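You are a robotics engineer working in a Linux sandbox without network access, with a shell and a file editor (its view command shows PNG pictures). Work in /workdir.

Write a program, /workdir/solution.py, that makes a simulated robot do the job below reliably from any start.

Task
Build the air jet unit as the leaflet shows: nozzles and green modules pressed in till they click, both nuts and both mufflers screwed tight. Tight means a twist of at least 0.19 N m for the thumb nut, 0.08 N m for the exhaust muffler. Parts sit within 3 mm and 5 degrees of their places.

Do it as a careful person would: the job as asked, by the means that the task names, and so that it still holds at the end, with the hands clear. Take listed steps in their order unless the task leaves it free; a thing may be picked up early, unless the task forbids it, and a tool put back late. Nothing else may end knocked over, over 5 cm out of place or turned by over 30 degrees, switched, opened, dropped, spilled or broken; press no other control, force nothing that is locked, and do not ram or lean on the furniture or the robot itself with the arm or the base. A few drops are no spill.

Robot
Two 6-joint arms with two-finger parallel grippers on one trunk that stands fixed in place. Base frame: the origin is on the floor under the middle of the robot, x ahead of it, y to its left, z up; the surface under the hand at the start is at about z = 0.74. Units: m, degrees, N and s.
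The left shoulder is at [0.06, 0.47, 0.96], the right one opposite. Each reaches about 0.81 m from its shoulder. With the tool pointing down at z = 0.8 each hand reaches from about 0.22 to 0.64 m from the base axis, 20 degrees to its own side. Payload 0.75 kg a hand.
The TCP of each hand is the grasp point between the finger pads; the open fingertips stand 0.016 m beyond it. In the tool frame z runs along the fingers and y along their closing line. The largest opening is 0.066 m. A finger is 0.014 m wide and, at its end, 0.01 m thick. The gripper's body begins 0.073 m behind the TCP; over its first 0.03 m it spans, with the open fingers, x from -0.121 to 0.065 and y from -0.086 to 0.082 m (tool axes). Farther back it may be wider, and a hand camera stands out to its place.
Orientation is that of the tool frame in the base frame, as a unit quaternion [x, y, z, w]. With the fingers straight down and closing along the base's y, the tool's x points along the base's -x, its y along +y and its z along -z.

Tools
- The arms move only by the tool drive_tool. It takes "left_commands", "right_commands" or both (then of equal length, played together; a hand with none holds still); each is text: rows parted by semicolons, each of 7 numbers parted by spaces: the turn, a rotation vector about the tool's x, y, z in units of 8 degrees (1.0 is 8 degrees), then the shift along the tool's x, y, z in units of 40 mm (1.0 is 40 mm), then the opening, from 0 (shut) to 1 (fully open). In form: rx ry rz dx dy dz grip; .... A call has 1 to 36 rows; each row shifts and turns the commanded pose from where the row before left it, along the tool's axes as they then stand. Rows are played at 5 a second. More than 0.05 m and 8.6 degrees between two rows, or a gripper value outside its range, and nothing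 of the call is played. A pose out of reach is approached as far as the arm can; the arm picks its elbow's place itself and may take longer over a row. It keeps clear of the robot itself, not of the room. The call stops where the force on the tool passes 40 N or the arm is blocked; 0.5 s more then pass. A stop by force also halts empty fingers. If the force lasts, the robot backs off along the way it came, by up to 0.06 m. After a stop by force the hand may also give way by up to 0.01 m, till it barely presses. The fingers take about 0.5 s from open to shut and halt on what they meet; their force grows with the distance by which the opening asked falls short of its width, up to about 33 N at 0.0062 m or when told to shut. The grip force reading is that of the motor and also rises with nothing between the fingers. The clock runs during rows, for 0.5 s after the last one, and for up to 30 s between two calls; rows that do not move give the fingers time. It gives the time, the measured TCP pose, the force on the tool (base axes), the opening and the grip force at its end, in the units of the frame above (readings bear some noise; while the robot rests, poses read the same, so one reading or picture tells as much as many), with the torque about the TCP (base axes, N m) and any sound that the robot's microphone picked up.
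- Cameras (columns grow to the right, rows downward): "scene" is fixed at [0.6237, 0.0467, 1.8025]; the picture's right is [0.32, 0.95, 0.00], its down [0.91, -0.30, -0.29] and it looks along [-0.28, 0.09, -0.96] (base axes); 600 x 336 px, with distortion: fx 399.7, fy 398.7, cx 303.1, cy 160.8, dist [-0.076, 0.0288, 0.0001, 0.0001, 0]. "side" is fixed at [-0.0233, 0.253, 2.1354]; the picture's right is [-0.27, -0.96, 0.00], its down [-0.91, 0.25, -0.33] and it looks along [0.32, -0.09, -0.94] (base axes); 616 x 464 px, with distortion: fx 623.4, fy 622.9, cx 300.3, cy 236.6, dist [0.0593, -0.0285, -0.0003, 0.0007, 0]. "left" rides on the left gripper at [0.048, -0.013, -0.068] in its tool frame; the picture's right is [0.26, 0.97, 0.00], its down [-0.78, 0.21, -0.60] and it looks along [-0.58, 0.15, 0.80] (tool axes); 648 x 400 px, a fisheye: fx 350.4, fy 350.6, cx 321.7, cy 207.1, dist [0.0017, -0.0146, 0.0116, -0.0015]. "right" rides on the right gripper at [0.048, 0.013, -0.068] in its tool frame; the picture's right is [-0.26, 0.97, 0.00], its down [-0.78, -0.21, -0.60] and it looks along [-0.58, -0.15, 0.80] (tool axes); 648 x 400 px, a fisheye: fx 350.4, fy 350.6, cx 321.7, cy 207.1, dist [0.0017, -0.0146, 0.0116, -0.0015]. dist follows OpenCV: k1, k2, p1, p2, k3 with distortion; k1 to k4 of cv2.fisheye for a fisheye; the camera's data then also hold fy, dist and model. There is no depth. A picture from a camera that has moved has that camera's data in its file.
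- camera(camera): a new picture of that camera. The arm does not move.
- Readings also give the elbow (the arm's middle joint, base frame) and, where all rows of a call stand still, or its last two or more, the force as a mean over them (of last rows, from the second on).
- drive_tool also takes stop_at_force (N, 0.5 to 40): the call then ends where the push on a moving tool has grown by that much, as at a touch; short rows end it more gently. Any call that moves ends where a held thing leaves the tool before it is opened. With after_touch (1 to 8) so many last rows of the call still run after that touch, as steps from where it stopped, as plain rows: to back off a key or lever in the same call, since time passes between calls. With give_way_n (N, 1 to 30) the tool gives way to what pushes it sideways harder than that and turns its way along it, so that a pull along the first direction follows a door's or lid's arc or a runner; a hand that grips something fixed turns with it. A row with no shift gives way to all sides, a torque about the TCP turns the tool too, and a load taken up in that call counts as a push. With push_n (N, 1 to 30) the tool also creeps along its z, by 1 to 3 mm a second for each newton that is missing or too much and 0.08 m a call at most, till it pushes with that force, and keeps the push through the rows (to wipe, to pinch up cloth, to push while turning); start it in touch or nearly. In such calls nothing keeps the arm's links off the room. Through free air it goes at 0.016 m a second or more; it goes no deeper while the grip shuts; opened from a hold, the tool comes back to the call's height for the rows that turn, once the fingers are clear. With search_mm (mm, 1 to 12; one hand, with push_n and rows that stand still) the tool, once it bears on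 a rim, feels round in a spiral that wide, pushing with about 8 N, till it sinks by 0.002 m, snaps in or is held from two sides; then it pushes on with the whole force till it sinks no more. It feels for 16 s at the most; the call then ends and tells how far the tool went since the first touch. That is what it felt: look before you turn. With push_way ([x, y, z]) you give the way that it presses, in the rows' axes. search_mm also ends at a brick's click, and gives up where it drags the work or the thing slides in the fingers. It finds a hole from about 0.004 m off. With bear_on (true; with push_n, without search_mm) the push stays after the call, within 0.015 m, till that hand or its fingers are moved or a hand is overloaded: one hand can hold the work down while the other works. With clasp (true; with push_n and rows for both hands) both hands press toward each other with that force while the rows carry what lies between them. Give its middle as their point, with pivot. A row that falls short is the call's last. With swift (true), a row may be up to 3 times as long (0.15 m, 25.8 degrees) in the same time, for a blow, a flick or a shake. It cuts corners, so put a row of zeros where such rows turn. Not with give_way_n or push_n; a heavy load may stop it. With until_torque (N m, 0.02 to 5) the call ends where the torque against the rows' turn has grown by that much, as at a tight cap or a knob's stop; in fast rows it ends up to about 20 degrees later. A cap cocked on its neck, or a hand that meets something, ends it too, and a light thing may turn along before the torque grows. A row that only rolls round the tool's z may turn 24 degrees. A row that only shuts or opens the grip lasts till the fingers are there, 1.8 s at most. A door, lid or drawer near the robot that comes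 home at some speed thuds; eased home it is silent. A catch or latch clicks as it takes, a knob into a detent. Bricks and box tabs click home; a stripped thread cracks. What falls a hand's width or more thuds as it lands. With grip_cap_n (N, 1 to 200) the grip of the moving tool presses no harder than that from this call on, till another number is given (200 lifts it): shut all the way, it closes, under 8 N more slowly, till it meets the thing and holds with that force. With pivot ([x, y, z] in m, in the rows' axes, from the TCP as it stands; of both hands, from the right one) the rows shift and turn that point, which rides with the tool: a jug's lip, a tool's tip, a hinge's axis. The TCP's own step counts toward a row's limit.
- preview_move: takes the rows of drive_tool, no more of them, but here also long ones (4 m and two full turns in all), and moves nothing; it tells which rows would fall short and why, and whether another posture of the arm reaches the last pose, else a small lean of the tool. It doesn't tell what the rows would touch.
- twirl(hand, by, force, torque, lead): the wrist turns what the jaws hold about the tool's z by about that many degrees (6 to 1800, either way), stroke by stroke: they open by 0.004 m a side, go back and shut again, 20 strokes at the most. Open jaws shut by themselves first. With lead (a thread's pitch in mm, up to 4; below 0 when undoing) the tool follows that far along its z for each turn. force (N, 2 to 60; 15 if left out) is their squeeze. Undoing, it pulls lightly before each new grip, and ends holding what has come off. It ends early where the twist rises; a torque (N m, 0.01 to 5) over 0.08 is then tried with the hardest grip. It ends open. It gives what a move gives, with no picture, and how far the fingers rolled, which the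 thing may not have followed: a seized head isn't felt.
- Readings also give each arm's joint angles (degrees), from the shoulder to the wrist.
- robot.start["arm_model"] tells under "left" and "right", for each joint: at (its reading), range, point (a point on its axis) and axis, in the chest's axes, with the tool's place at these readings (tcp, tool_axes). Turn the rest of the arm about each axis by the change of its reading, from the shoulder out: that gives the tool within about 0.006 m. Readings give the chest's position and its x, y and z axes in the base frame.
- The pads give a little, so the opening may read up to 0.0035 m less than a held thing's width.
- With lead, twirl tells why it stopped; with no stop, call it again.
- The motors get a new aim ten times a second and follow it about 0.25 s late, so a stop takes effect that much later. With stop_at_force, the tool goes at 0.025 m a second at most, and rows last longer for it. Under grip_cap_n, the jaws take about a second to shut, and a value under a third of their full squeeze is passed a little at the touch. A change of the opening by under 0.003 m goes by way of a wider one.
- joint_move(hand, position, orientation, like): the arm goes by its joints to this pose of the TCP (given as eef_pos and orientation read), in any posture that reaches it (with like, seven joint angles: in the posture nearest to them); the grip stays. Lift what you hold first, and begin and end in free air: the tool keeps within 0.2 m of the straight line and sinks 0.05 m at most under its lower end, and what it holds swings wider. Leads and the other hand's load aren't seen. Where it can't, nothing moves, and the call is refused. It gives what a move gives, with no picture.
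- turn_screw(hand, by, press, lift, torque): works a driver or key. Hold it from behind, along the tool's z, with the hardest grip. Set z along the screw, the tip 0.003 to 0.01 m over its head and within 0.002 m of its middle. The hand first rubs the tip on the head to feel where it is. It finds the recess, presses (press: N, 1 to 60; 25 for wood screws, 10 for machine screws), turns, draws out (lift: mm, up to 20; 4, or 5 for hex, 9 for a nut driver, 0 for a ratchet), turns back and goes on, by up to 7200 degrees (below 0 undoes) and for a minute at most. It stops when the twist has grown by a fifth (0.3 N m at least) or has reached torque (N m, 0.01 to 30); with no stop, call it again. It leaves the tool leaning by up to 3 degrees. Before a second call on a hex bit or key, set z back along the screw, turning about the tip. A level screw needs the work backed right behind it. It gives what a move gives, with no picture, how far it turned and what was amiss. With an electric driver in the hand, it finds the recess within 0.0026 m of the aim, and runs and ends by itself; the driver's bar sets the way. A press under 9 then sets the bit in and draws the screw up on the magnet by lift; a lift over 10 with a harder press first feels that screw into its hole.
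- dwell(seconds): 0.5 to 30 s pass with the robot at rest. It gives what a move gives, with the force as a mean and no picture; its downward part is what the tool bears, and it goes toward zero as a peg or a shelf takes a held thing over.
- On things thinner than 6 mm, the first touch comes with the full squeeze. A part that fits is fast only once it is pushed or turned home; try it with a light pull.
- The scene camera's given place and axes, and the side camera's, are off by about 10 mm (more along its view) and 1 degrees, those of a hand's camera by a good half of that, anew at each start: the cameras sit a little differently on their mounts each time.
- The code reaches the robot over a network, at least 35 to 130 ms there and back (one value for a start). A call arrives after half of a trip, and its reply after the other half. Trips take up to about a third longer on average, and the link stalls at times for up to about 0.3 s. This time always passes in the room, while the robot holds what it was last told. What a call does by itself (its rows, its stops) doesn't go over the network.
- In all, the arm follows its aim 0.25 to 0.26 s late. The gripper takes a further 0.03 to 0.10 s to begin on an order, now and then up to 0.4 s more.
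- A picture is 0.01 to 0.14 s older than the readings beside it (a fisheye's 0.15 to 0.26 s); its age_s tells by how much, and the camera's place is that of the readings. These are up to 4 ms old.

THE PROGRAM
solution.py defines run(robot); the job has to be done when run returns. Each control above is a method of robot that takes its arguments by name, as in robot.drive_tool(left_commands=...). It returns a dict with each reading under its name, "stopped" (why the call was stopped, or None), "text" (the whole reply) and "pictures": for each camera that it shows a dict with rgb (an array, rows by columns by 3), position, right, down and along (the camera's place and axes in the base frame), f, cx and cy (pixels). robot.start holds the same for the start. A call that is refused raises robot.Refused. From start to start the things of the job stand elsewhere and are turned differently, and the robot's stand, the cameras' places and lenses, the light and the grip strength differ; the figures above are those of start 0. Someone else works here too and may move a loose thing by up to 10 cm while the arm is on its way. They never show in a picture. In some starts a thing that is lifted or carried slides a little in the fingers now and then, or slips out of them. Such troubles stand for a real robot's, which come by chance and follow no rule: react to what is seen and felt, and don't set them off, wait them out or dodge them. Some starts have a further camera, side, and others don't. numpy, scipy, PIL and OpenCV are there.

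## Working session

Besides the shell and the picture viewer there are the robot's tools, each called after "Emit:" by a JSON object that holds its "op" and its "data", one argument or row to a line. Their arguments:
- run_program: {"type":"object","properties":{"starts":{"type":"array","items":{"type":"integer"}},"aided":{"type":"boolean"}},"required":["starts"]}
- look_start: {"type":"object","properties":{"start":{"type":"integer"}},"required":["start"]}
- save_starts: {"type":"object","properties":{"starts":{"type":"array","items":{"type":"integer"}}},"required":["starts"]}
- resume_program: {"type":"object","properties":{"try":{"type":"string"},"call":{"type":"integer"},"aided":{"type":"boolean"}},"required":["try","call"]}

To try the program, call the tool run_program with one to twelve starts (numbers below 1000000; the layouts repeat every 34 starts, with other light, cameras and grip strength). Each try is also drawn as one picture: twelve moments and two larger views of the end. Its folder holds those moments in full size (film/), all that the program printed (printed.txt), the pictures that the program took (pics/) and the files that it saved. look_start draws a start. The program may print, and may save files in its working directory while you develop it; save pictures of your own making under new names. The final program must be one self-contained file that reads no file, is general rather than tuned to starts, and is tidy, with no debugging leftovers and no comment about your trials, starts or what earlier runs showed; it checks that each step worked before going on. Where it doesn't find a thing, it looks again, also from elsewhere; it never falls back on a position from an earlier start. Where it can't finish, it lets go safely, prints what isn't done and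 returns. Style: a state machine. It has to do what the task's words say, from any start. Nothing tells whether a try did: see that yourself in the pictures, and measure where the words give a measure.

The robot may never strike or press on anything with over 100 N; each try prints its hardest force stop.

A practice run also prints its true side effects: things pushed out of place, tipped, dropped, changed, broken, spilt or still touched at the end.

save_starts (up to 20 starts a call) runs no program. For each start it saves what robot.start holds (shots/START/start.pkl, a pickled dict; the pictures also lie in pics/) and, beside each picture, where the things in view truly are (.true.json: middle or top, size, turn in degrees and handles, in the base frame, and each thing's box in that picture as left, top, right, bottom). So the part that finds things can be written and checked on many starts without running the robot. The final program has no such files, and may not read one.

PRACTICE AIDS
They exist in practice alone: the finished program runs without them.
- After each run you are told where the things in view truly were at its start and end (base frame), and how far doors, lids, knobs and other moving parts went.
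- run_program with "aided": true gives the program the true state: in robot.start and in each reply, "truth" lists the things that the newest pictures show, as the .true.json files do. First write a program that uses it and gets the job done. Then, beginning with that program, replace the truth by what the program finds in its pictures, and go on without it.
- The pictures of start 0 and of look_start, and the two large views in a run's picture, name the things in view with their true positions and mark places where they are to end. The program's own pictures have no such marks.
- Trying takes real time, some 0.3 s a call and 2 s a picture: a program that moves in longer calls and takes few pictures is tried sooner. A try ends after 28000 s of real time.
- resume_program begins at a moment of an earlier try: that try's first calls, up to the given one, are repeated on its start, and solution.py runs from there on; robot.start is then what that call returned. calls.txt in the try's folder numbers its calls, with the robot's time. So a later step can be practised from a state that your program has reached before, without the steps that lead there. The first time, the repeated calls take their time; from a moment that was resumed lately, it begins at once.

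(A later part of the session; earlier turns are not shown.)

```bash
cd /workdir && diff -r -x __pycache__ /tmp/src_031 src; cat src/l_job.py
```

```text
diff -r -x __pycache__ /tmp/src_031/f_world.py src/f_world.py
59c59
<         self.kind, self.at, self.seated = kind, at, False
---
>         self.kind, self.at, self.seated, self.snug = kind, at, False, False
diff -r -x __pycache__ /tmp/src_031/l_job.py src/l_job.py
323a324
>         """Stands the part at its place. One that isn't seen in the fingers may hang lower, so it feels its way down."""
325c326
<         self.bench.travel(arm, self.holding_at(20))
---
>         self.bench.travel(arm, self.holding_at(40 if arm.load.missed else 20))
330,331c331,335
<         arm.move(self.holding_at(5), stride=0.005, stop_at_force=18)
<         arm.settle(self.holding_at(4), arm.load.at[:3, 3], within=(2, 1.5, 3), tries=4)
---
>         if arm.load.missed:
>             self.lower(4)
>         else:
>             arm.move(self.holding_at(5), stride=0.005, stop_at_force=18)
>             arm.settle(self.holding_at(4), arm.load.at[:3, 3], within=(2, 1.5, 3), tries=4)
333,334c337,338
<         place, held = self.unit.at() @ self.place, arm.load_at()
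<         if self.height() > 5:
---
>         place, held, early = self.unit.at() @ self.place, arm.load_at(), self.height() > 5
>         if early and not arm.load.missed and self.setbacks < 6:
340c344
<         if self.thing.single and self.bench.look(arm, self.thing) is None:
---
>         if early or (self.thing.single and self.bench.look(arm, self.thing) is None):
525,526c529,530
<     def stroke(self, length):
<         """One clockwise stroke, slow once the twist rises, and ended where the fingers slip: its length and its most twist.
---
>     def stroke(self, length, snug):
>         """One clockwise stroke, slow on a snug part or once the twist rises, and ended where the fingers slip: its length and its most twist.
531c535
<         limits, done, most, creep, slips = SCREWING[kind.name], 0, 0.0, 0, 0
---
>         limits, done, most, creep, slips = SCREWING[kind.name], 0, 0.0, 12 * snug, 0
539c543
<             creep = 8 if not free or arm.twist > min(0.15, kind.twist + 0.04) else max(creep - 1, 0)
---
>             creep = max(creep - 1, 8 * (not free or arm.twist > min(0.15, kind.twist + 0.04)))
543a548
>         """Turns a threaded part down stroke by stroke, till it is tight or, when it is only run down, nearly there."""
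551a557,563
>         def come_down():
>             arm.set_opening(opening)
>             self.bench.travel(arm, raised(start(), 30))
>             self.look_at_unit()
>             arm.move(raised(start(), 1), stride=0.012, stop_at_force=18)
>             self.look_at_unit()
> 
553,558c565,566
<         arm.set_opening(opening)
<         self.bench.travel(arm, raised(start(), 30))
<         self.look_at_unit()
<         arm.move(raised(start(), 1), stride=0.012, stop_at_force=18)
<         self.look_at_unit()
<         turns, firm = 0.0, 0
---
>         come_down()
>         turns, firm, slips = 0.0, 0, 0
563,566c571,573
<             done, most = self.stroke(last - first)
<             arm.set_opening(opening)
<             arm.drive([STILL] * 2, grip_cap_n=200)
<             turns, firm = turns + done / 360, firm + (most > limits.firm)
---
>             done, most = self.stroke(last - first, part.snug)
>             slid_off = self.free_fingers(opening)
>             turns, firm, slips = turns + done / 360, firm + (most > limits.firm), slips + slid_off
568,569c575,578
<             part.at = raised(seat, height)
<             log("   stroke", done, most, "turns", turns, "height", height)  # DEV
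---
>             part.at, part.snug = raised(seat, height), part.snug or firm > 0
>             if slid_off or most > limits.firm:
>                 self.unit.loosen(*((8, 4) if slid_off else (1.5, 0.7)))
>             log("   stroke", done, most, "turns", turns, "height", height, "slid off" * slid_off)  # DEV
571a581,582
>             if slips > 2:
>                 raise Hindered("the fingers keep sliding off the " + kind.name)
573a585,587
>             if slid_off:
>                 come_down()
>                 continue
585a600,608
>     def free_fingers(self, opening):
>         """Opens the fingers and lifts their force limit; True if they were empty, when they first rise clear of the work."""
>         arm, empty = self.arm, bool(self.arm.width < 4 * MM)
>         if empty:
>             arm.move(raised(arm.tool(), 25), stride=0.012)
>         arm.set_opening(opening)
>         arm.drive([STILL] * 2, grip_cap_n=200)
>         return empty
> 
599,600c622
<             arm.set_opening(max(arm.width / MM, self.grasp.across if self.grasp else 0) + 10)
<             arm.drive([STILL] * 2, grip_cap_n=200)
---
>             self.free_fingers(max(arm.width / MM, self.grasp.across if self.grasp else 0) + 10)
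from k_bench import *


# ------------------------------------------------------------------ the job

Task = namedtuple("Task", "action kind seat part", defaults=[None])
MOST_SETBACKS, MOST_STEPS, MOST_CLEARINGS = 10, 150, 4
# The squeeze (N), and the twists (N m, with the wrist's friction) that mean tight: in two strokes, or in one.
Screwing = namedtuple("Screwing", "squeeze firm strong")
SCREWING = {NUT.name: Screwing(200, NUT.twist + 0.08, NUT.twist + 0.17), MUFFLER.name: Screwing(24, MUFFLER.twist + 0.11, MUFFLER.twist + 0.17)}


def leaflet():
    """The leaflet's steps. The nuts go down loosely, then tight by turns, so that the bar stays level."""
    tasks = []
    for kind in (NOZZLE, VALVE, BAR, NUT, MODULE, MUFFLER):
        seats = [seat for other, seat in UNIT_SEATS if other is kind]
        tasks += [Task("fit", kind, seat) for seat in seats]
        if kind is NUT:
            tasks += [Task("run down", kind, seat) for seat in seats[:1]]
            tasks += [Task("tighten", kind, seat) for seat in seats[::-1] + seats[1:]]
        elif kind is MUFFLER:
            tasks += [Task("tighten", kind, seat) for seat in seats[::-1]]
    return tasks


def clearing(part):
    """The task of setting a part aside, at a place from which it is easily fitted."""
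    return Task("clear", part.kind, [seat for kind, seat in UNIT_SEATS if kind is part.kind][-1], part)


def holes_of(off):
    """Where, in mm, the holes of a bar lie that is so far off its seat."""
    return apply(off, [(x * MM, 0, 0) for x in STUDS]) / MM


class Job:
    """The state machine: each state does one step, checks it, and returns the next state."""

    def __init__(self, robot):
        self.robot, self.bench, self.tasks = robot, Bench(robot), leaflet()
        self.unit = Thing(self.bench.belief, MANIFOLD, [])
        self.tray = Thing(self.bench.belief, TRAY, [Part(kind, at) for kind, at in TRAY_SEATS])
        self.ready, self.why, self.setbacks, self.steps = False, "it makes no headway", 0, 0
        self.arm, self.cleared, self.origin = self.bench.arms[0], [], flat(0.45, 0.1, TABLE)
        self.thing = self.part = self.grasp = self.twin = self.place = self.hauling = None
        self.lost, self.fell, self.seating, self.bottomed, self.planned = None, None, False, False, np.eye(4)

    def run(self):
        state = self.survey
        while state:
            self.steps += 1
            if self.setbacks > MOST_SETBACKS or self.steps > MOST_STEPS:
                state = self.give_up
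            log("STATE", state.__name__, "call", self.robot.n, "t", self.robot.t, *([self.task.action, self.task.kind.name] if self.tasks else []))  # DEV
            try:
                state = state()
            except Exception as why:
                if not isinstance(why, Setback): import traceback; say(traceback.format_exc()[-700:])  # DEV
                say("SETBACK call", self.robot.n, state.__name__, why)  # DEV
                self.why, self.setbacks = str(why), self.setbacks + 1
                if isinstance(why, Hindered):
                    self.arm.failed_at.append(self.planned)
                state = None if state == self.give_up else self.recover

    @property
    def task(self):
        return self.tasks[0]

    def task_done(self):
        self.tasks.pop(0)
        self.setbacks = self.steps = 0
        for arm in self.bench.arms:
            arm.failed_at.clear()
        return self.choose

    def route(self, task, toppled=False, but=None, later=False):
        """The ways into a task's seat: as things stand, or later, when the kinds before it are fitted."""
        kind, at = task.kind, self.unit.at()
        before = itertools.takewhile(lambda pair: later and pair[0] is not kind, UNIT_SEATS)
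        room = self.bench.room(but, [Body(other.solids, at @ seat) for other, seat in before])
        ledges = [at @ ledge for ledge in UNIT_LEDGES] if kind.name not in (VALVE.name, BAR.name) else []
        return Route(self.bench.arms, room, kind, at @ task.seat, self.bench.stands() + ledges, toppled)

    def spare_parts(self, kind):
        return [(thing, part) for thing in self.bench.things for part in thing.parts if part.kind is kind and not part.seated]

    def seated_part(self, seat):
        return next(part for part in self.unit.parts if part.seated and norm((part.at - seat)[:2, 3]) < 4 * MM
                    and part.kind is self.task.kind)

    def height(self):
        """How far, in mm, the held part is above the place that it is brought to."""
        return (self.arm.load_at() - self.unit.at() @ self.place)[2, 3] / MM

    def holding_at(self, height, aside=STILL):
        """The tool's pose that holds the part so many mm above the place that it is brought to, or a step aside."""
        return raised(self.unit.at() @ self.place @ nudge(aside), height) @ inv(self.arm.load.at)

    def load_in_doubt(self):
        """Whether the held part, unseen in the last pictures, is better put down and taken anew."""
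        return self.arm.load.missed > 1 and self.setbacks < 5

    def look_at_unit(self):
        """Sees the manifold and what the hand holds in one picture."""
        picture = self.bench.look(self.arm, self.unit)
        if picture is None:
            self.lost = self.unit
            raise Setback("the manifold is not where it was")
        if self.arm.load:
            observe_load(self.arm, picture, self.bench.bodies())
        return picture

    # -- getting to know the bench

    def survey(self):
        self.bench.things.clear()
        self.bench.look_down()
        for thing in (self.unit, self.tray):
            if not self.bench.find(thing):
                self.setbacks += 2
                raise Setback("the %s was not found" % thing.kind.name)
        return self.calibrate

    def calibrate(self):
        if not self.bench.calibrate(slack=self.setbacks // 2):
            raise Setback("the pictures of the manifold and the tray disagree")
        self.bench.register_overview()
        self.ready = True
        return self.take_stock

    def take_stock(self):
        for task in self.tasks:
            if task.action == "fit" and not any(task.kind is kind for kind, _ in TRAY_SEATS):
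                self.bench.find(Thing(self.bench.belief, task.kind))
        dump(self)  # DEV
        return self.look_ahead

    def look_ahead(self):
        """Has those parts fetched first that would be hard to get at once the unit has grown."""
        for thing in self.bench.things:
            if thing.single:
                task = clearing(thing.parts[0])
                later, now = (self.route(task, but=task.part, later=later).pick(thing.at())[0] for later in (True, False))
                log("   ahead", thing.kind.name, thing.at()[:2, 3] / MM, later, now)  # DEV
                if later > now + 3:
                    self.tasks.insert(0, task)
        return self.choose

    def search(self):
        """Looks for a thing that has been moved, or for one more part of the kind that is due."""
        thing, last = (self.lost, self.lost.at()) if self.lost else (Thing(self.bench.belief, self.task.kind), None)
        self.lost = None
        if self.bench.find(thing, last):
            return self.resume()
        if not thing.single:
            raise Setback("the %s was not found" % thing.kind.name)
        self.fell = self.origin if last is None else last
        return self.retrieve

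    def retrieve(self):
        """Looks for a part that has fallen or toppled."""
        last, self.fell = self.fell, None
        if not self.bench.find_fallen(self.task.kind, last, self.origin):
            self.setbacks += 2
            raise Setback("the %s was not found" % self.task.kind.name)
        return self.choose

    def mislaid(self, why):
        """Gives up the place of the chosen part, so that it is searched for."""
        self.fell = self.origin = self.thing.at() @ self.part.at
        self.bench.forget(self.thing, self.part)
        return Hindered(why % self.part.kind.name)

    # -- taking a part

    def choose(self):
        if not self.tasks:
            return self.inspect
        if self.task.action in ("run down", "tighten"):
            return self.screw
        spares = self.spare_parts(self.task.kind)
        if self.task.action == "clear":
            spares = [pair for pair in spares if pair[1] is self.task.part]
        if not spares:
            return self.task_done() if self.task.action == "clear" else self.search
        plans, shoulder = [], self.bench.arms[0].shoulder
        for thing, part in sorted(spares, key=lambda pair: (pair[0] is not self.unit, upright(pair[1].at),
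                                                            norm((pair[0].at() @ pair[1].at)[:3, 3] - shoulder))):
            route = self.route(self.task, not upright(part.at), but=part)
            plans.append((*route.pick(thing.at() @ part.at), thing, part, route))
            if plans[-1][0] < (8 if thing is self.unit or not upright(part.at) else 4):
                break
        price, self.arm, self.grasp, self.twin, self.thing, self.part, route = min(plans, key=lambda plan: plan[0])
        log("   pick", price, self.arm.name, "tilt", tilt_of(self.grasp.at) / DEG, "across", self.grasp.across, self.gripping()[:3, 3] / MM)  # DEV
        if price > 3 and self.thing.single and self.setbacks < 6:
            ways = rakes if self.task.kind is BAR else tugs
            hauls = [haul for arm in self.bench.arms for haul in ways(arm, route, self.thing.at() @ self.part.at)]
            self.hauling = min(hauls, key=lambda haul: haul.price, default=None)
            if self.hauling and self.hauling.price < price:
                return self.haul
        return self.approach if price < np.inf else self.make_room

    def make_room(self):
        """Has the nearest neighbour of a part that no hand can take set aside first."""
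        if self.task.action == "clear":
            self.tasks.pop(0)
            return self.choose
        frame, solid = inv(self.thing.at() @ self.part.at), max(self.part.kind.solids, key=lambda solid: solid.radius)
        others = [(solid.distance(apply(frame @ thing.at() @ part.at, middle_of(part.kind))[None])[0], part)
                  for thing in self.bench.things for part in thing.parts
< truncated lines 316-479 >
...self.arm.load_at()

    def in_mouth(self):
        """Whether the held part has entered its seat."""
        off = inv(self.unit.at() @ self.task.seat) @ self.arm.load_at()
        if self.task.kind is BAR:
            return abs(off[0, 3]) < 8 * MM and (np.abs(holes_of(off)[:, 1:]) < (4, 17.5)).all()
        if self.task.kind is NOZZLE and (self.arm.load.missed or lean_of(off) > 5.5 * DEG):
            return False
        return upright(off) and norm(off[:2, 3]) < 4 * MM and -5 < off[2, 3] / MM < self.task.kind.entry + 3

    def glance(self):
        """Corrects the places of the manifold and of the held part, if a picture shows them."""
        picture = self.bench.look(self.arm, self.unit)
        if picture:
            observe_load(self.arm, picture, self.bench.bodies())
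        log("   sunk", step_of(self.off_place()) / np.repeat([MM, DEG], 3))  # DEV

    def check_entry(self):
        self.glance()
        if not self.in_mouth():
            raise Setback("the %s did not go into its seat" % self.task.kind.name)

    def sink(self):
        kind, self.seating = self.task.kind, True
        self.lower(kind.entry - 2)
        if kind.fastening == "click":
            return self.click
        for search in (3, 4):
            if self.height() > kind.entry + 0.4 * min(kind.rim - kind.entry, 6):
                self.press(7, search)
                self.lower(kind.entry - 2)
        self.check_entry()
        return self.start_thread if kind.fastening == "thread" else self.release

    def rub(self, *offsets, depth=3):
        """Slides the held bar, under a light push, through these offsets (mm) along and across its place."""
        start, frame = self.holding_at(self.height() - depth), (self.unit.at() @ self.place)[:3, :2]
        self.arm.go(*(shifted(start, frame @ offset * MM) for offset in offsets), stride=0.0008, free=False)
        log("   rubbed", self.height(), self.arm.force)  # DEV

    def sink_bar(self):
        """Gets the bar onto both studs. Where it comes to lie on them, it is aimed anew, rubbed along, or felt round with.

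        One end on its stud tells the bar's place lengthwise better than the pictures do.
        """
        arm, aside, span, self.seating = self.arm, np.zeros(6), min(3 + self.setbacks, 5), True
        for attempt in range(6):
            self.lower(12.5)
            for search in (4, 5) if attempt in (3, 5) else ():
                if self.height() > 13.5:
                    self.press(7, search)
            self.glance()
            if self.in_mouth():
                return self.bed_bar
            if self.height() < 17.3:
                back = pose((-self.off_place()[0, 3], 0, 0))
                arm.load = arm.load._replace(at=arm.load.at @ back, taken_at=arm.load.taken_at @ back)
            miss = step_of(self.off_place()) * [1, 1, 0, 0, 0, 1]
            aside = aside / 2 - 0.25 * miss
            arm.relax()
            arm.go(self.holding_at(BAR.rim + 3.5, miss), stride=0.0025, free=False)
            if abs(miss[1]) > 8 * MM or lean_of(arm.tool() @ inv(self.grasp.at)) > 7 * DEG:
                break
            arm.settle(self.holding_at(BAR.rim + 2.5, aside), arm.load.at[:3, 3], (0.6, 1.8, 0.2))
            if attempt in (1, 3):
                self.rub((0, 0), (-span, 0), (span, 0), (0, 0), depth=5)
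        raise Setback("the bar did not go onto its studs")

    def bed_bar(self):
        """Gets the bar past the shoulders of the posts, by rubbing it to and fro across them."""
        for attempt in range(6):
            self.lower(-2)
            self.glance()
            if holes_of(self.off_place())[:, 2].max() < 4:
                break
            self.arm.relax()
            ways = [3.5 * np.array([math.sin(angle), math.cos(angle)]) for angle in np.array([0, 90]) * DEG + attempt * 0.6]
            self.rub(ways[0], -ways[0], ways[1], -ways[1], (0, 0))
        return self.release

    def click(self):
        """Presses till the click is heard. A part that stays all the way down under the harder press has clicked before."""
        for force in (20, 28):
            if not self.arm.snapped:
                self.press(force, 3)
            if self.arm.snapped:
                break
            self.check_entry()
        self.bottomed = self.height() < 1.2 and not self.arm.load.missed
        return self.release

    def start_thread(self):
        """Gives the part a first turn before it is let go."""
        arm, at = self.arm, self.unit.at() @ self.place
        last = max((last for first, last in arcs(arm, self.bench.room(), at, self.grasp) if first == 0), default=0)
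        if last:
            self.turn(min(last, 320), until_torque=0.1)
        return self.release

    def release(self):
        self.let_go()
        return self.review

    def review(self):
        """Looks whether the part is in its seat; if it only stands there, it is the next to be taken."""
        kind, seat = self.task.kind, self.task.seat
        expected = raised(seat, kind.entry if kind.fastening == "thread" else 0)
        seen, self.seating = self.see_seated(kind, expected), False
        down = seen is not None and self.in_place(seen, expected, 2 if kind is BAR else 5)
        if kind.fastening == "click":
            down = self.arm.snapped or (down and self.bottomed)
        self.fell = self.unit.at() @ seat if seen is None and not down else None
        if self.fell is not None:
            raise Setback("the %s is not in its seat" % kind.name)
        part = Part(kind, seen)
        self.unit.parts.append(part)
        if not down:
            raise Setback("the %s is not down in its seat" % kind.name)
        part.at, part.seated = expected, True
        return self.task_done()

    def see_seated(self, kind, expected, but=None):
        """The pose on the manifold in which a new picture shows a part, if need be from other sides, or None."""
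        arm, point = self.arm, (self.unit.at() @ expected)[:3, 3]
        guesses = [raised(expected, lift) for lift in (0, 5, 10)]
        if kind is BAR:
            guesses += [raised(expected, 4.5) @ pose(turn=about(1, pitch * DEG)) for pitch in (-2.5, 2.5)]
        for roll in (0, 50, -50):
            if roll or norm((arm.tool()[:3, 3] - point)[:2]) > 0.06:
                self.bench.view(arm, point, 0.125, roll)
            seen = observe_part(arm, self.look_at_unit(), kind, [self.unit.at() @ at for at in guesses],
                                self.bench.bodies(but=but), spread_of((1, 1, 2), (2, 2, 1.5)))
            if seen is not None:
                return inv(self.unit.at()) @ seen
        return None

    @staticmethod
    def in_place(at, seat, lean=5):
        off = inv(seat) @ at
        return norm(off[:2, 3]) < 3 * MM and off[2, 3] < 3 * MM and lean_of(off) < lean * DEG

    # -- screwing

    def turn(self, by, **options):
        """Turns the hand clockwise about the seat's axis, by so many degrees; False if it is stopped."""
        arm, tool = self.arm, self.arm.tool()
        if tilt_of(self.grasp.at) < 4 * DEG:
            count = math.ceil(abs(by) / 24)
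            options = options if by > 0 else {}
            return arm.drive([np.r_[0, 0, 0, 0, 0, by / count * DEG]] * count, **options)
        axis, count = pose((self.unit.at() @ self.task.seat)[:3, 3]), math.ceil(abs(by) / 6)
        return arm.go(*(axis @ spot(0, 0, 0, -by * (k + 1) / count) @ inv(axis) @ tool for k in range(count)), free=False)

    def stroke(self, length, snug):
        """One clockwise stroke, slow on a snug part or once the twist rises, and ended where the fingers slip: its length and its most twist.

        Late in the stroke of a leaning hand, the joints' friction reads like twist and isn't counted.
        """
        arm, kind, plumb = self.arm, self.task.kind, tilt_of(self.grasp.at) < 4 * DEG
        limits, done, most, creep, slips = SCREWING[kind.name], 0, 0.0, 12 * snug, 0
        while done < length - 3 and slips < 5 and arm.width / MM > self.grasp.across - 5:
            before = yaw_of(arm.tool() @ inv(self.grasp.at))
            by = min(length - done, 4 if creep else 10 if done == 0 else 360 if plumb else 25)
            free = self.turn(by, **({"until_torque": kind.twist / 2} if by > 10 else {}))
            done += by if free else max(1, (before - yaw_of(arm.tool() @ inv(self.grasp.at)) + 0.2) % (2 * math.pi) / DEG - 11)
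            most = max(most, arm.twist) if plumb or done < 62 else most
            slips += 5 if arm.twist >= limits.strong else arm.twist > limits.firm
            creep = max(creep - 1, 8 * (not free or arm.twist > min(0.15, kind.twist + 0.04)))
            log("     turn", by, done, free, "twist", arm.twist, arm.force)  # DEV
        return done, most

    def screw(self):
        """Turns a threaded part down stroke by stroke, till it is tight or, when it is only run down, nearly there."""
        kind, seat, part = self.task.kind, self.task.seat, self.seated_part(self.task.seat)
        arm, self.grasp, first, last = plan_strokes(self.bench.arms, self.bench.room(but=part), kind, self.unit.at() @ seat)
        log("   strokes", arm.name, tilt_of(self.grasp.at) / DEG, first, last)  # DEV
        self.arm, opening, limits = arm, self.grasp.across + 10, SCREWING[kind.name]

        def start():
            return self.unit.at() @ part.at @ spot(0, 0, 0, -first) @ self.grasp.at

        def come_down():
            arm.set_opening(opening)
            self.bench.travel(arm, raised(start(), 30))
            self.look_at_unit()
            arm.move(raised(start(), 1), stride=0.012, stop_at_force=18)
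            self.look_at_unit()

        self.planned = start()
        come_down()
        turns, firm, slips = 0.0, 0, 0
        while True:
            arm.settle(start(), apply(inv(self.grasp.at), (0, 0, (kind.tips + 6) * MM)), within=(1.0, 1.5, 8), tries=4)
            if not arm.shut_on(self.grasp.across, grip_cap_n=min(limits.squeeze / math.cos(tilt_of(self.grasp.at)), 200)):
                raise Hindered("the fingers did not get the " + kind.name)
            done, most = self.stroke(last - first, part.snug)
            slid_off = self.free_fingers(opening)
            turns, firm, slips = turns + done / 360, firm + (most > limits.firm), slips + slid_off
            height = max((part.at - seat)[2, 3] / MM - done / 360, 0)
            part.at, part.snug = raised(seat, height), part.snug or firm > 0
            if slid_off or most > limits.firm:
                self.unit.loosen(*((8, 4) if slid_off else (1.5, 0.7)))
            log("   stroke", done, most, "turns", turns, "height", height, "slid off" * slid_off)  # DEV
            if most >= limits.strong or firm > 1 or (self.task.action == "run down" and height < 1.6):
                break
            if slips > 2:
                raise Hindered("the fingers keep sliding off the " + kind.name)
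            if turns > kind.entry + 6:
                raise Setback("the %s does not get tight" % kind.name)
            if slid_off:
                come_down()
                continue
            self.turn(-done)
            if height < 0.5:
                arm.drive([STILL])
                self.look_at_unit()
        arm.move(raised(arm.tool(), 25), stride=0.012, rest=2)
        seen = self.see_seated(kind, part.at, but=part)
        if self.task.action == "tighten":
            if seen is None or not self.in_place(seen, seat):
                raise Setback("the %s is not down in its seat" % kind.name)
            part.at = seat
        return self.task_done()

    def free_fingers(self, opening):
        """Opens the fingers and lifts their force limit; True if they were empty, when they first rise clear of the work."""
        arm, empty = self.arm, bool(self.arm.width < 4 * MM)
        if empty:
            arm.move(raised(arm.tool(), 25), stride=0.012)
        arm.set_opening(opening)
        arm.drive([STILL] * 2, grip_cap_n=200)
        return empty

    # -- troubles and the end

    def recover(self):
        """Frees the hand upward, and takes the job up again where it stands."""
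        arm = self.arm
        if arm.load and arm.width < 4 * MM:
            self.fell, arm.load = arm.load_at(), None
            self.seating = norm((self.fell - self.unit.at() @ self.task.seat)[:3, 3]) < 0.04
        elif arm.load and self.seating:
            self.seating = self.in_mouth()
            if self.seating:
                return self.release
        if not arm.load and arm.grip < 0.1:
            self.free_fingers(max(arm.width / MM, self.grasp.across if self.grasp else 0) + 10)
        arm.move(shifted(arm.tool(), UP * max(TRANSIT - arm.tool()[2, 3], 0)), stride=0.012, rest=2)
        return self.resume()

    def resume(self):
        """The state that deals with what is open."""
        open_matters = ((not self.ready, self.survey), (self.lost, self.search), (self.arm.load, self.carry),
                        (self.seating, self.review), (self.fell is not None, self.retrieve), (True, self.choose))
        return next(state for pending, state in open_matters if pending)

    def inspect(self):
        """A last look at every seat."""
        self.arm = arm = self.bench.arms[0]
        arm.set_opening(66)
        unseen = list(self.unit.parts)
        for x, roll in ((-75, 0), (0, 0), (75, 0), (75, 90), (-75, 90), (-75, -90), (75, -90)):
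            picture = self.bench.view(arm, apply(self.unit.at(), (x * MM, 0, 0)), 0.15, roll)
            if not observe(arm, picture, self.unit):
                continue
            for part in list(unseen):
                at = self.unit.at() @ part.at
                seen = observe_part(arm, picture, part.kind, [at], self.bench.bodies(but=part), spread_of(1, 1.5))
                if seen is not None and self.in_place(seen, at):
                    unseen.remove(part)
            if not unseen:
                break
        for part in unseen:
            print("Not seen in its seat at the end: a", part.kind.name)
        return self.finish

    def finish(self):
        for arm in self.bench.arms:
            self.bench.park(arm)
        return None

    def give_up(self):
        """Says what is left, puts down what the hand holds, and clears the bench."""
        print("Stopped, since %s. Not done: %s." % (self.why, ", ".join("%s %s" % (t.action, t.kind.name) for t in self.tasks)))
        arm = self.arm
        if arm.load:
            arm.go(shifted(arm.tool(), UP * (TABLE - arm.load_at()[2, 3])), stride=0.005, stop_at_force=10)
            arm.open_to(self.grasp.across + 10)
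        return self.finish() if arm.go(shifted(arm.tool(), UP * 0.06), stride=0.012) else None


def run(robot):
    robot = Spy(robot)  # DEV
    robot.Refused = robot.r.Refused  # DEV
    job = Job(robot)  # DEV
    job.run()  # DEV
    return say("END calls", robot.n, "t", robot.t, "pics", COUNT[0], "left", len(job.tasks))  # DEV
    Job(robot).run()
```

```bash
cd /workdir && sed -n 195,395p src/l_job.py
```

```text
        log("   pick", price, self.arm.name, "tilt", tilt_of(self.grasp.at) / DEG, "across", self.grasp.across, self.gripping()[:3, 3] / MM)  # DEV
        if price > 3 and self.thing.single and self.setbacks < 6:
            ways = rakes if self.task.kind is BAR else tugs
            hauls = [haul for arm in self.bench.arms for haul in ways(arm, route, self.thing.at() @ self.part.at)]
            self.hauling = min(hauls, key=lambda haul: haul.price, default=None)
            if self.hauling and self.hauling.price < price:
                return self.haul
        return self.approach if price < np.inf else self.make_room

    def make_room(self):
        """Has the nearest neighbour of a part that no hand can take set aside first."""
        if self.task.action == "clear":
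            self.tasks.pop(0)
            return self.choose
        frame, solid = inv(self.thing.at() @ self.part.at), max(self.part.kind.solids, key=lambda solid: solid.radius)
        others = [(solid.distance(apply(frame @ thing.at() @ part.at, middle_of(part.kind))[None])[0], part)
                  for thing in self.bench.things for part in thing.parts
                  if not part.seated and part is not self.part and part not in self.cleared]
        distance, part = min(others, key=lambda pair: pair[0], default=(np.inf, None))
        if distance > (0.11 if self.thing.single else 0.055) or len(self.cleared) >= MOST_CLEARINGS:
            self.setbacks += 2
            raise Setback("no hand can take a " + self.task.kind.name)
        self.cleared.append(part)
        self.tasks.insert(0, clearing(part))
        return self.choose

    def haul(self):
        """Drags a far part nearer over the table: the bar with shut fingers from behind, any other part in a pinch."""
        _, arm, opening, start, end, leaves = self.hauling
        log("   haul", self.hauling.price, arm.name, opening, "tilt", tilt_of(start) / DEG, start[:3, 3] / MM, end[:3, 3] / MM)  # DEV
        self.arm, self.planned, lay = arm, start, self.thing.at()
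        arm.set_opening(opening)
        self.bench.travel(arm, raised(start if opening else end, 40))
        if self.bench.look(arm, self.thing) is None or norm((self.thing.at() - lay)[:2, 3]) > 8 * MM:
            raise self.mislaid("the %s is not where it was")
        start, end = (shifted(T, (self.thing.at() - lay)[:3, 3]) for T in (start, end))
        arm.move(raised(start, 40), raised(start, 40), raised(start, 8), stride=0.012, stop_at_force=18)
        arm.settle(start, (0, 0, TIP_Z * MM), within=(1.5, 1.5, 5), tries=4)
        arm.shut_on(0, grip_cap_n=15)
        arm.go(raised(end, 2 if opening else 0), stride=0.005, stop_at_force=15, free=False)
        arm.set_opening(opening)
        arm.drive([STILL] * 2, grip_cap_n=200)
        aside = STILL[:3] if opening else unit((start - end)[:3, 3]) * 0.01
        arm.move(raised(shifted(arm.tool(), aside), 10), raised(arm.tool(), 40), stride=0.012)
        self.bench.forget(self.thing, self.part)
        self.fell, self.origin, self.setbacks = leaves, leaves, self.setbacks + 1
        return self.retrieve

    def gripping(self):
        return self.thing.at() @ self.part.at @ self.twin @ self.grasp.at

    def approach(self):
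        arm, self.planned = self.arm, self.gripping()
        arm.set_opening(self.grasp.across + PICK_PLAY)
        self.bench.travel(arm, raised(self.planned, 35))
        picture, standing = self.bench.look(arm, self.thing), upright(self.part.at)
        if picture is None:
            if self.thing.single and not standing:
                raise self.mislaid("the %s is not where it was")
            self.lost = self.thing
            raise Setback("the %s is not where it was" % self.thing.kind.name)
        if not self.thing.single:
            spread = spread_of((0.7, 0.7, 0.2), (0.5, 0.5, 2)) if standing else spread_of((2, 2, 0.3), (0.5, 0.5, 4))
            seen = observe_part(arm, picture, self.part.kind, [self.thing.at() @ self.part.at], self.bench.bodies(but=self.part), spread)
            if seen is not None:
                self.part.at = inv(self.thing.at()) @ seen
            elif not standing:
                raise self.mislaid("the %s is not where it was")
        moved = step_of(inv(self.planned) @ self.gripping())
        return self.choose if norm(moved[:3]) > 6 * MM or norm(moved[3:]) > 6 * DEG else self.grip

    def grip(self):
        arm, part, target = self.arm, self.part, self.gripping()
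        if norm(arm.miss(target)[:2]) > 2.5 * MM:
            arm.move(raised(target, 30))
        arm.move(raised(target, 1), stride=0.012, stop_at_force=18)
        arm.settle(target, within=(1.2, 1.3, 1.5))
        self.bench.overview_fresh = False
        if not arm.shut_on(self.grasp.across):
            raise self.mislaid("the fingers did not get the %s")
        self.origin = self.thing.at() @ part.at
        at = inv(arm.tool()) @ self.origin @ self.twin
        at = shifted(at, [0, apply(inv(self.grasp.at) - at, middle_of(part.kind))[1], 0])
        arm.load = Load(part.kind, at, at)
        self.bench.forget(self.thing, part)
        arm.snapped, self.bottomed, self.place = False, False, self.task.seat
        if self.in_mouth():
            self.place = min((self.place @ twin for twin in twins_of(part.kind)), key=lambda at: abs(yaw_of(inv(self.unit.at() @ at) @ arm.load_at())))
            return self.sink_bar if part.kind is BAR else self.sink
        return self.lift

    def lift(self):
        arm, start = self.arm, self.arm.tool()
        arm.move(raised(start, 4), raised(start, 8), raised(start, 12), raised(start, 16), raised(start, 45), rest=2)
        observe_load(arm, arm.shoot(), self.bench.bodies())
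        return self.carry

    def carry(self):
        arm, grasp = self.arm, self.grasp
        slid = step_of(grasp.at @ arm.load.at)
        if norm(slid[:3]) > 3 * MM or norm(slid[3:]) > 5 * DEG:
            log("   slid", slid / np.repeat([MM, DEG], 3))  # DEV
            grasp = self.grasp = grasp._replace(at=inv(arm.load.at))
        aside = self.task.action == "clear" or self.load_in_doubt()
        price, place, final = self.route(self.task, tilt_of(grasp.at) > 49 * DEG, later=aside).drop(arm, grasp, aside)
        log("   drop", price, place[:3, 3] / MM, final)  # DEV
        if price == np.inf:
            raise Setback("there is no place for the " + arm.load.kind.name)
        self.place, self.planned = inv(self.unit.at()) @ place, place @ grasp.at
        return self.align if final else self.set_down

    # -- putting it down

    def lower(self, floor):
        """Lowers the held part in short stages, till it bears on something or is down at that height."""
        arm, aim = self.arm, self.height()
        while self.height() > floor + 1:
            aim = min(aim - 1.5, max(aim - 4.5, floor - 1))
            arm.go(raised(arm.tool(), aim - self.height()), stride=0.0025, free=False)
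            log("   lower", aim, self.height(), arm.force)  # DEV
            if self.height() - aim > (1.5 if arm.force[2] > 5 else 7):
                break

    def let_go(self):
        arm = self.arm
        arm.open_to(self.grasp.across + DROP_PLAY + 2)
        arm.move(raised(arm.tool(), 40), stride=0.012, rest=2)

    def set_down(self):
        """Stands the part at its place. One that isn't seen in the fingers may hang lower, so it feels its way down."""
        arm, kind = self.arm, self.task.kind
        self.bench.travel(arm, self.holding_at(40 if arm.load.missed else 20))
        if upright(self.place) and self.place[2, 3] > 0.01:
            self.look_at_unit()
        else:
            observe_load(arm, arm.shoot(), self.bench.bodies())
        if arm.load.missed:
            self.lower(4)
        else:
            arm.move(self.holding_at(5), stride=0.005, stop_at_force=18)
            arm.settle(self.holding_at(4), arm.load.at[:3, 3], within=(2, 1.5, 3), tries=4)
        self.lower(-2)
        place, held, early = self.unit.at() @ self.place, arm.load_at(), self.height() > 5
        if early and not arm.load.missed and self.setbacks < 6:
            self.bench.avoided.append(Body([rod(0, 0, 0, 30, 50, None)], flat(*place[:2, 3], TABLE)))
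            raise Setback("something is in the way of the " + kind.name)
        self.let_go()
        self.thing = self.bench.adopt(kind, flat(*held[:2, 3], place[2, 3], yaw_of(held @ inv(place))) @ pose(turn=place[:3, :3]))
        self.part = self.thing.parts[-1]
        if early or (self.thing.single and self.bench.look(arm, self.thing) is None):
            raise self.mislaid("the %s did not stay where it was put")
        return self.choose

    def align(self):
        arm, rim = self.arm, self.task.kind.rim
        self.bench.travel(arm, self.holding_at(rim + 12))
        self.look_at_unit()
        arm.move(self.holding_at(rim + 3), stride=0.005)
        within = (0.6 if self.task.kind.fastening in ("pins", "studs") else 0.9, 1.8, 0.2 if self.task.kind is BAR else 1.0)
        for _ in range(3):
            arm.settle(self.holding_at(rim + 2.5), arm.load.at[:3, 3], within)
            arm.drive([STILL])
            self.look_at_unit()
            miss = arm.miss(self.holding_at(rim + 2.5), arm.load.at[:3, 3])
            log("   aligned", miss / np.repeat([MM, DEG], 3))  # DEV
            if self.load_in_doubt():
                raise Setback("the %s has shifted in the fingers" % self.task.kind.name)
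            if norm(miss[:2]) < (within[0] + 0.4) * MM and abs(miss[5]) < 1.5 * within[2] * DEG:
                break
        arm.snapped = False
        return self.sink_bar if self.task.kind is BAR else self.sink

    def press(self, force, search):
        """Pushes the held part straight down, feeling for the mouth within so many mm."""
        way = [float(v) for v in -self.arm.tool()[2, :3]]
        self.arm.drive([STILL] * 3, push_n=force, push_way=way, search_mm=search)
        log("   pressed", force, self.height())  # DEV

    def off_place(self):
        """The held part's pose, counted from the place that it is brought to."""
        return inv(self.unit.at() @ self.place) @ self.arm.load_at()

    def in_mouth(self):
        """Whether the held part has entered its seat."""
        off = inv(self.unit.at() @ self.task.seat) @ self.arm.load_at()
        if self.task.kind is BAR:
            return abs(off[0, 3]) < 8 * MM and (np.abs(holes_of(off)[:, 1:]) < (4, 17.5)).all()
        if self.task.kind is NOZZLE and (self.arm.load.missed or lean_of(off) > 5.5 * DEG):
            return False
        return upright(off) and norm(off[:2, 3]) < 4 * MM and -5 < off[2, 3] / MM < self.task.kind.entry + 3

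    def glance(self):
        """Corrects the places of the manifold and of the held part, if a picture shows them."""
        picture = self.bench.look(self.arm, self.unit)
        if picture:
            observe_load(self.arm, picture, self.bench.bodies())
        log("   sunk", step_of(self.off_place()) / np.repeat([MM, DEG], 3))  # DEV

    def check_entry(self):
        self.glance()
        if not self.in_mouth():
```

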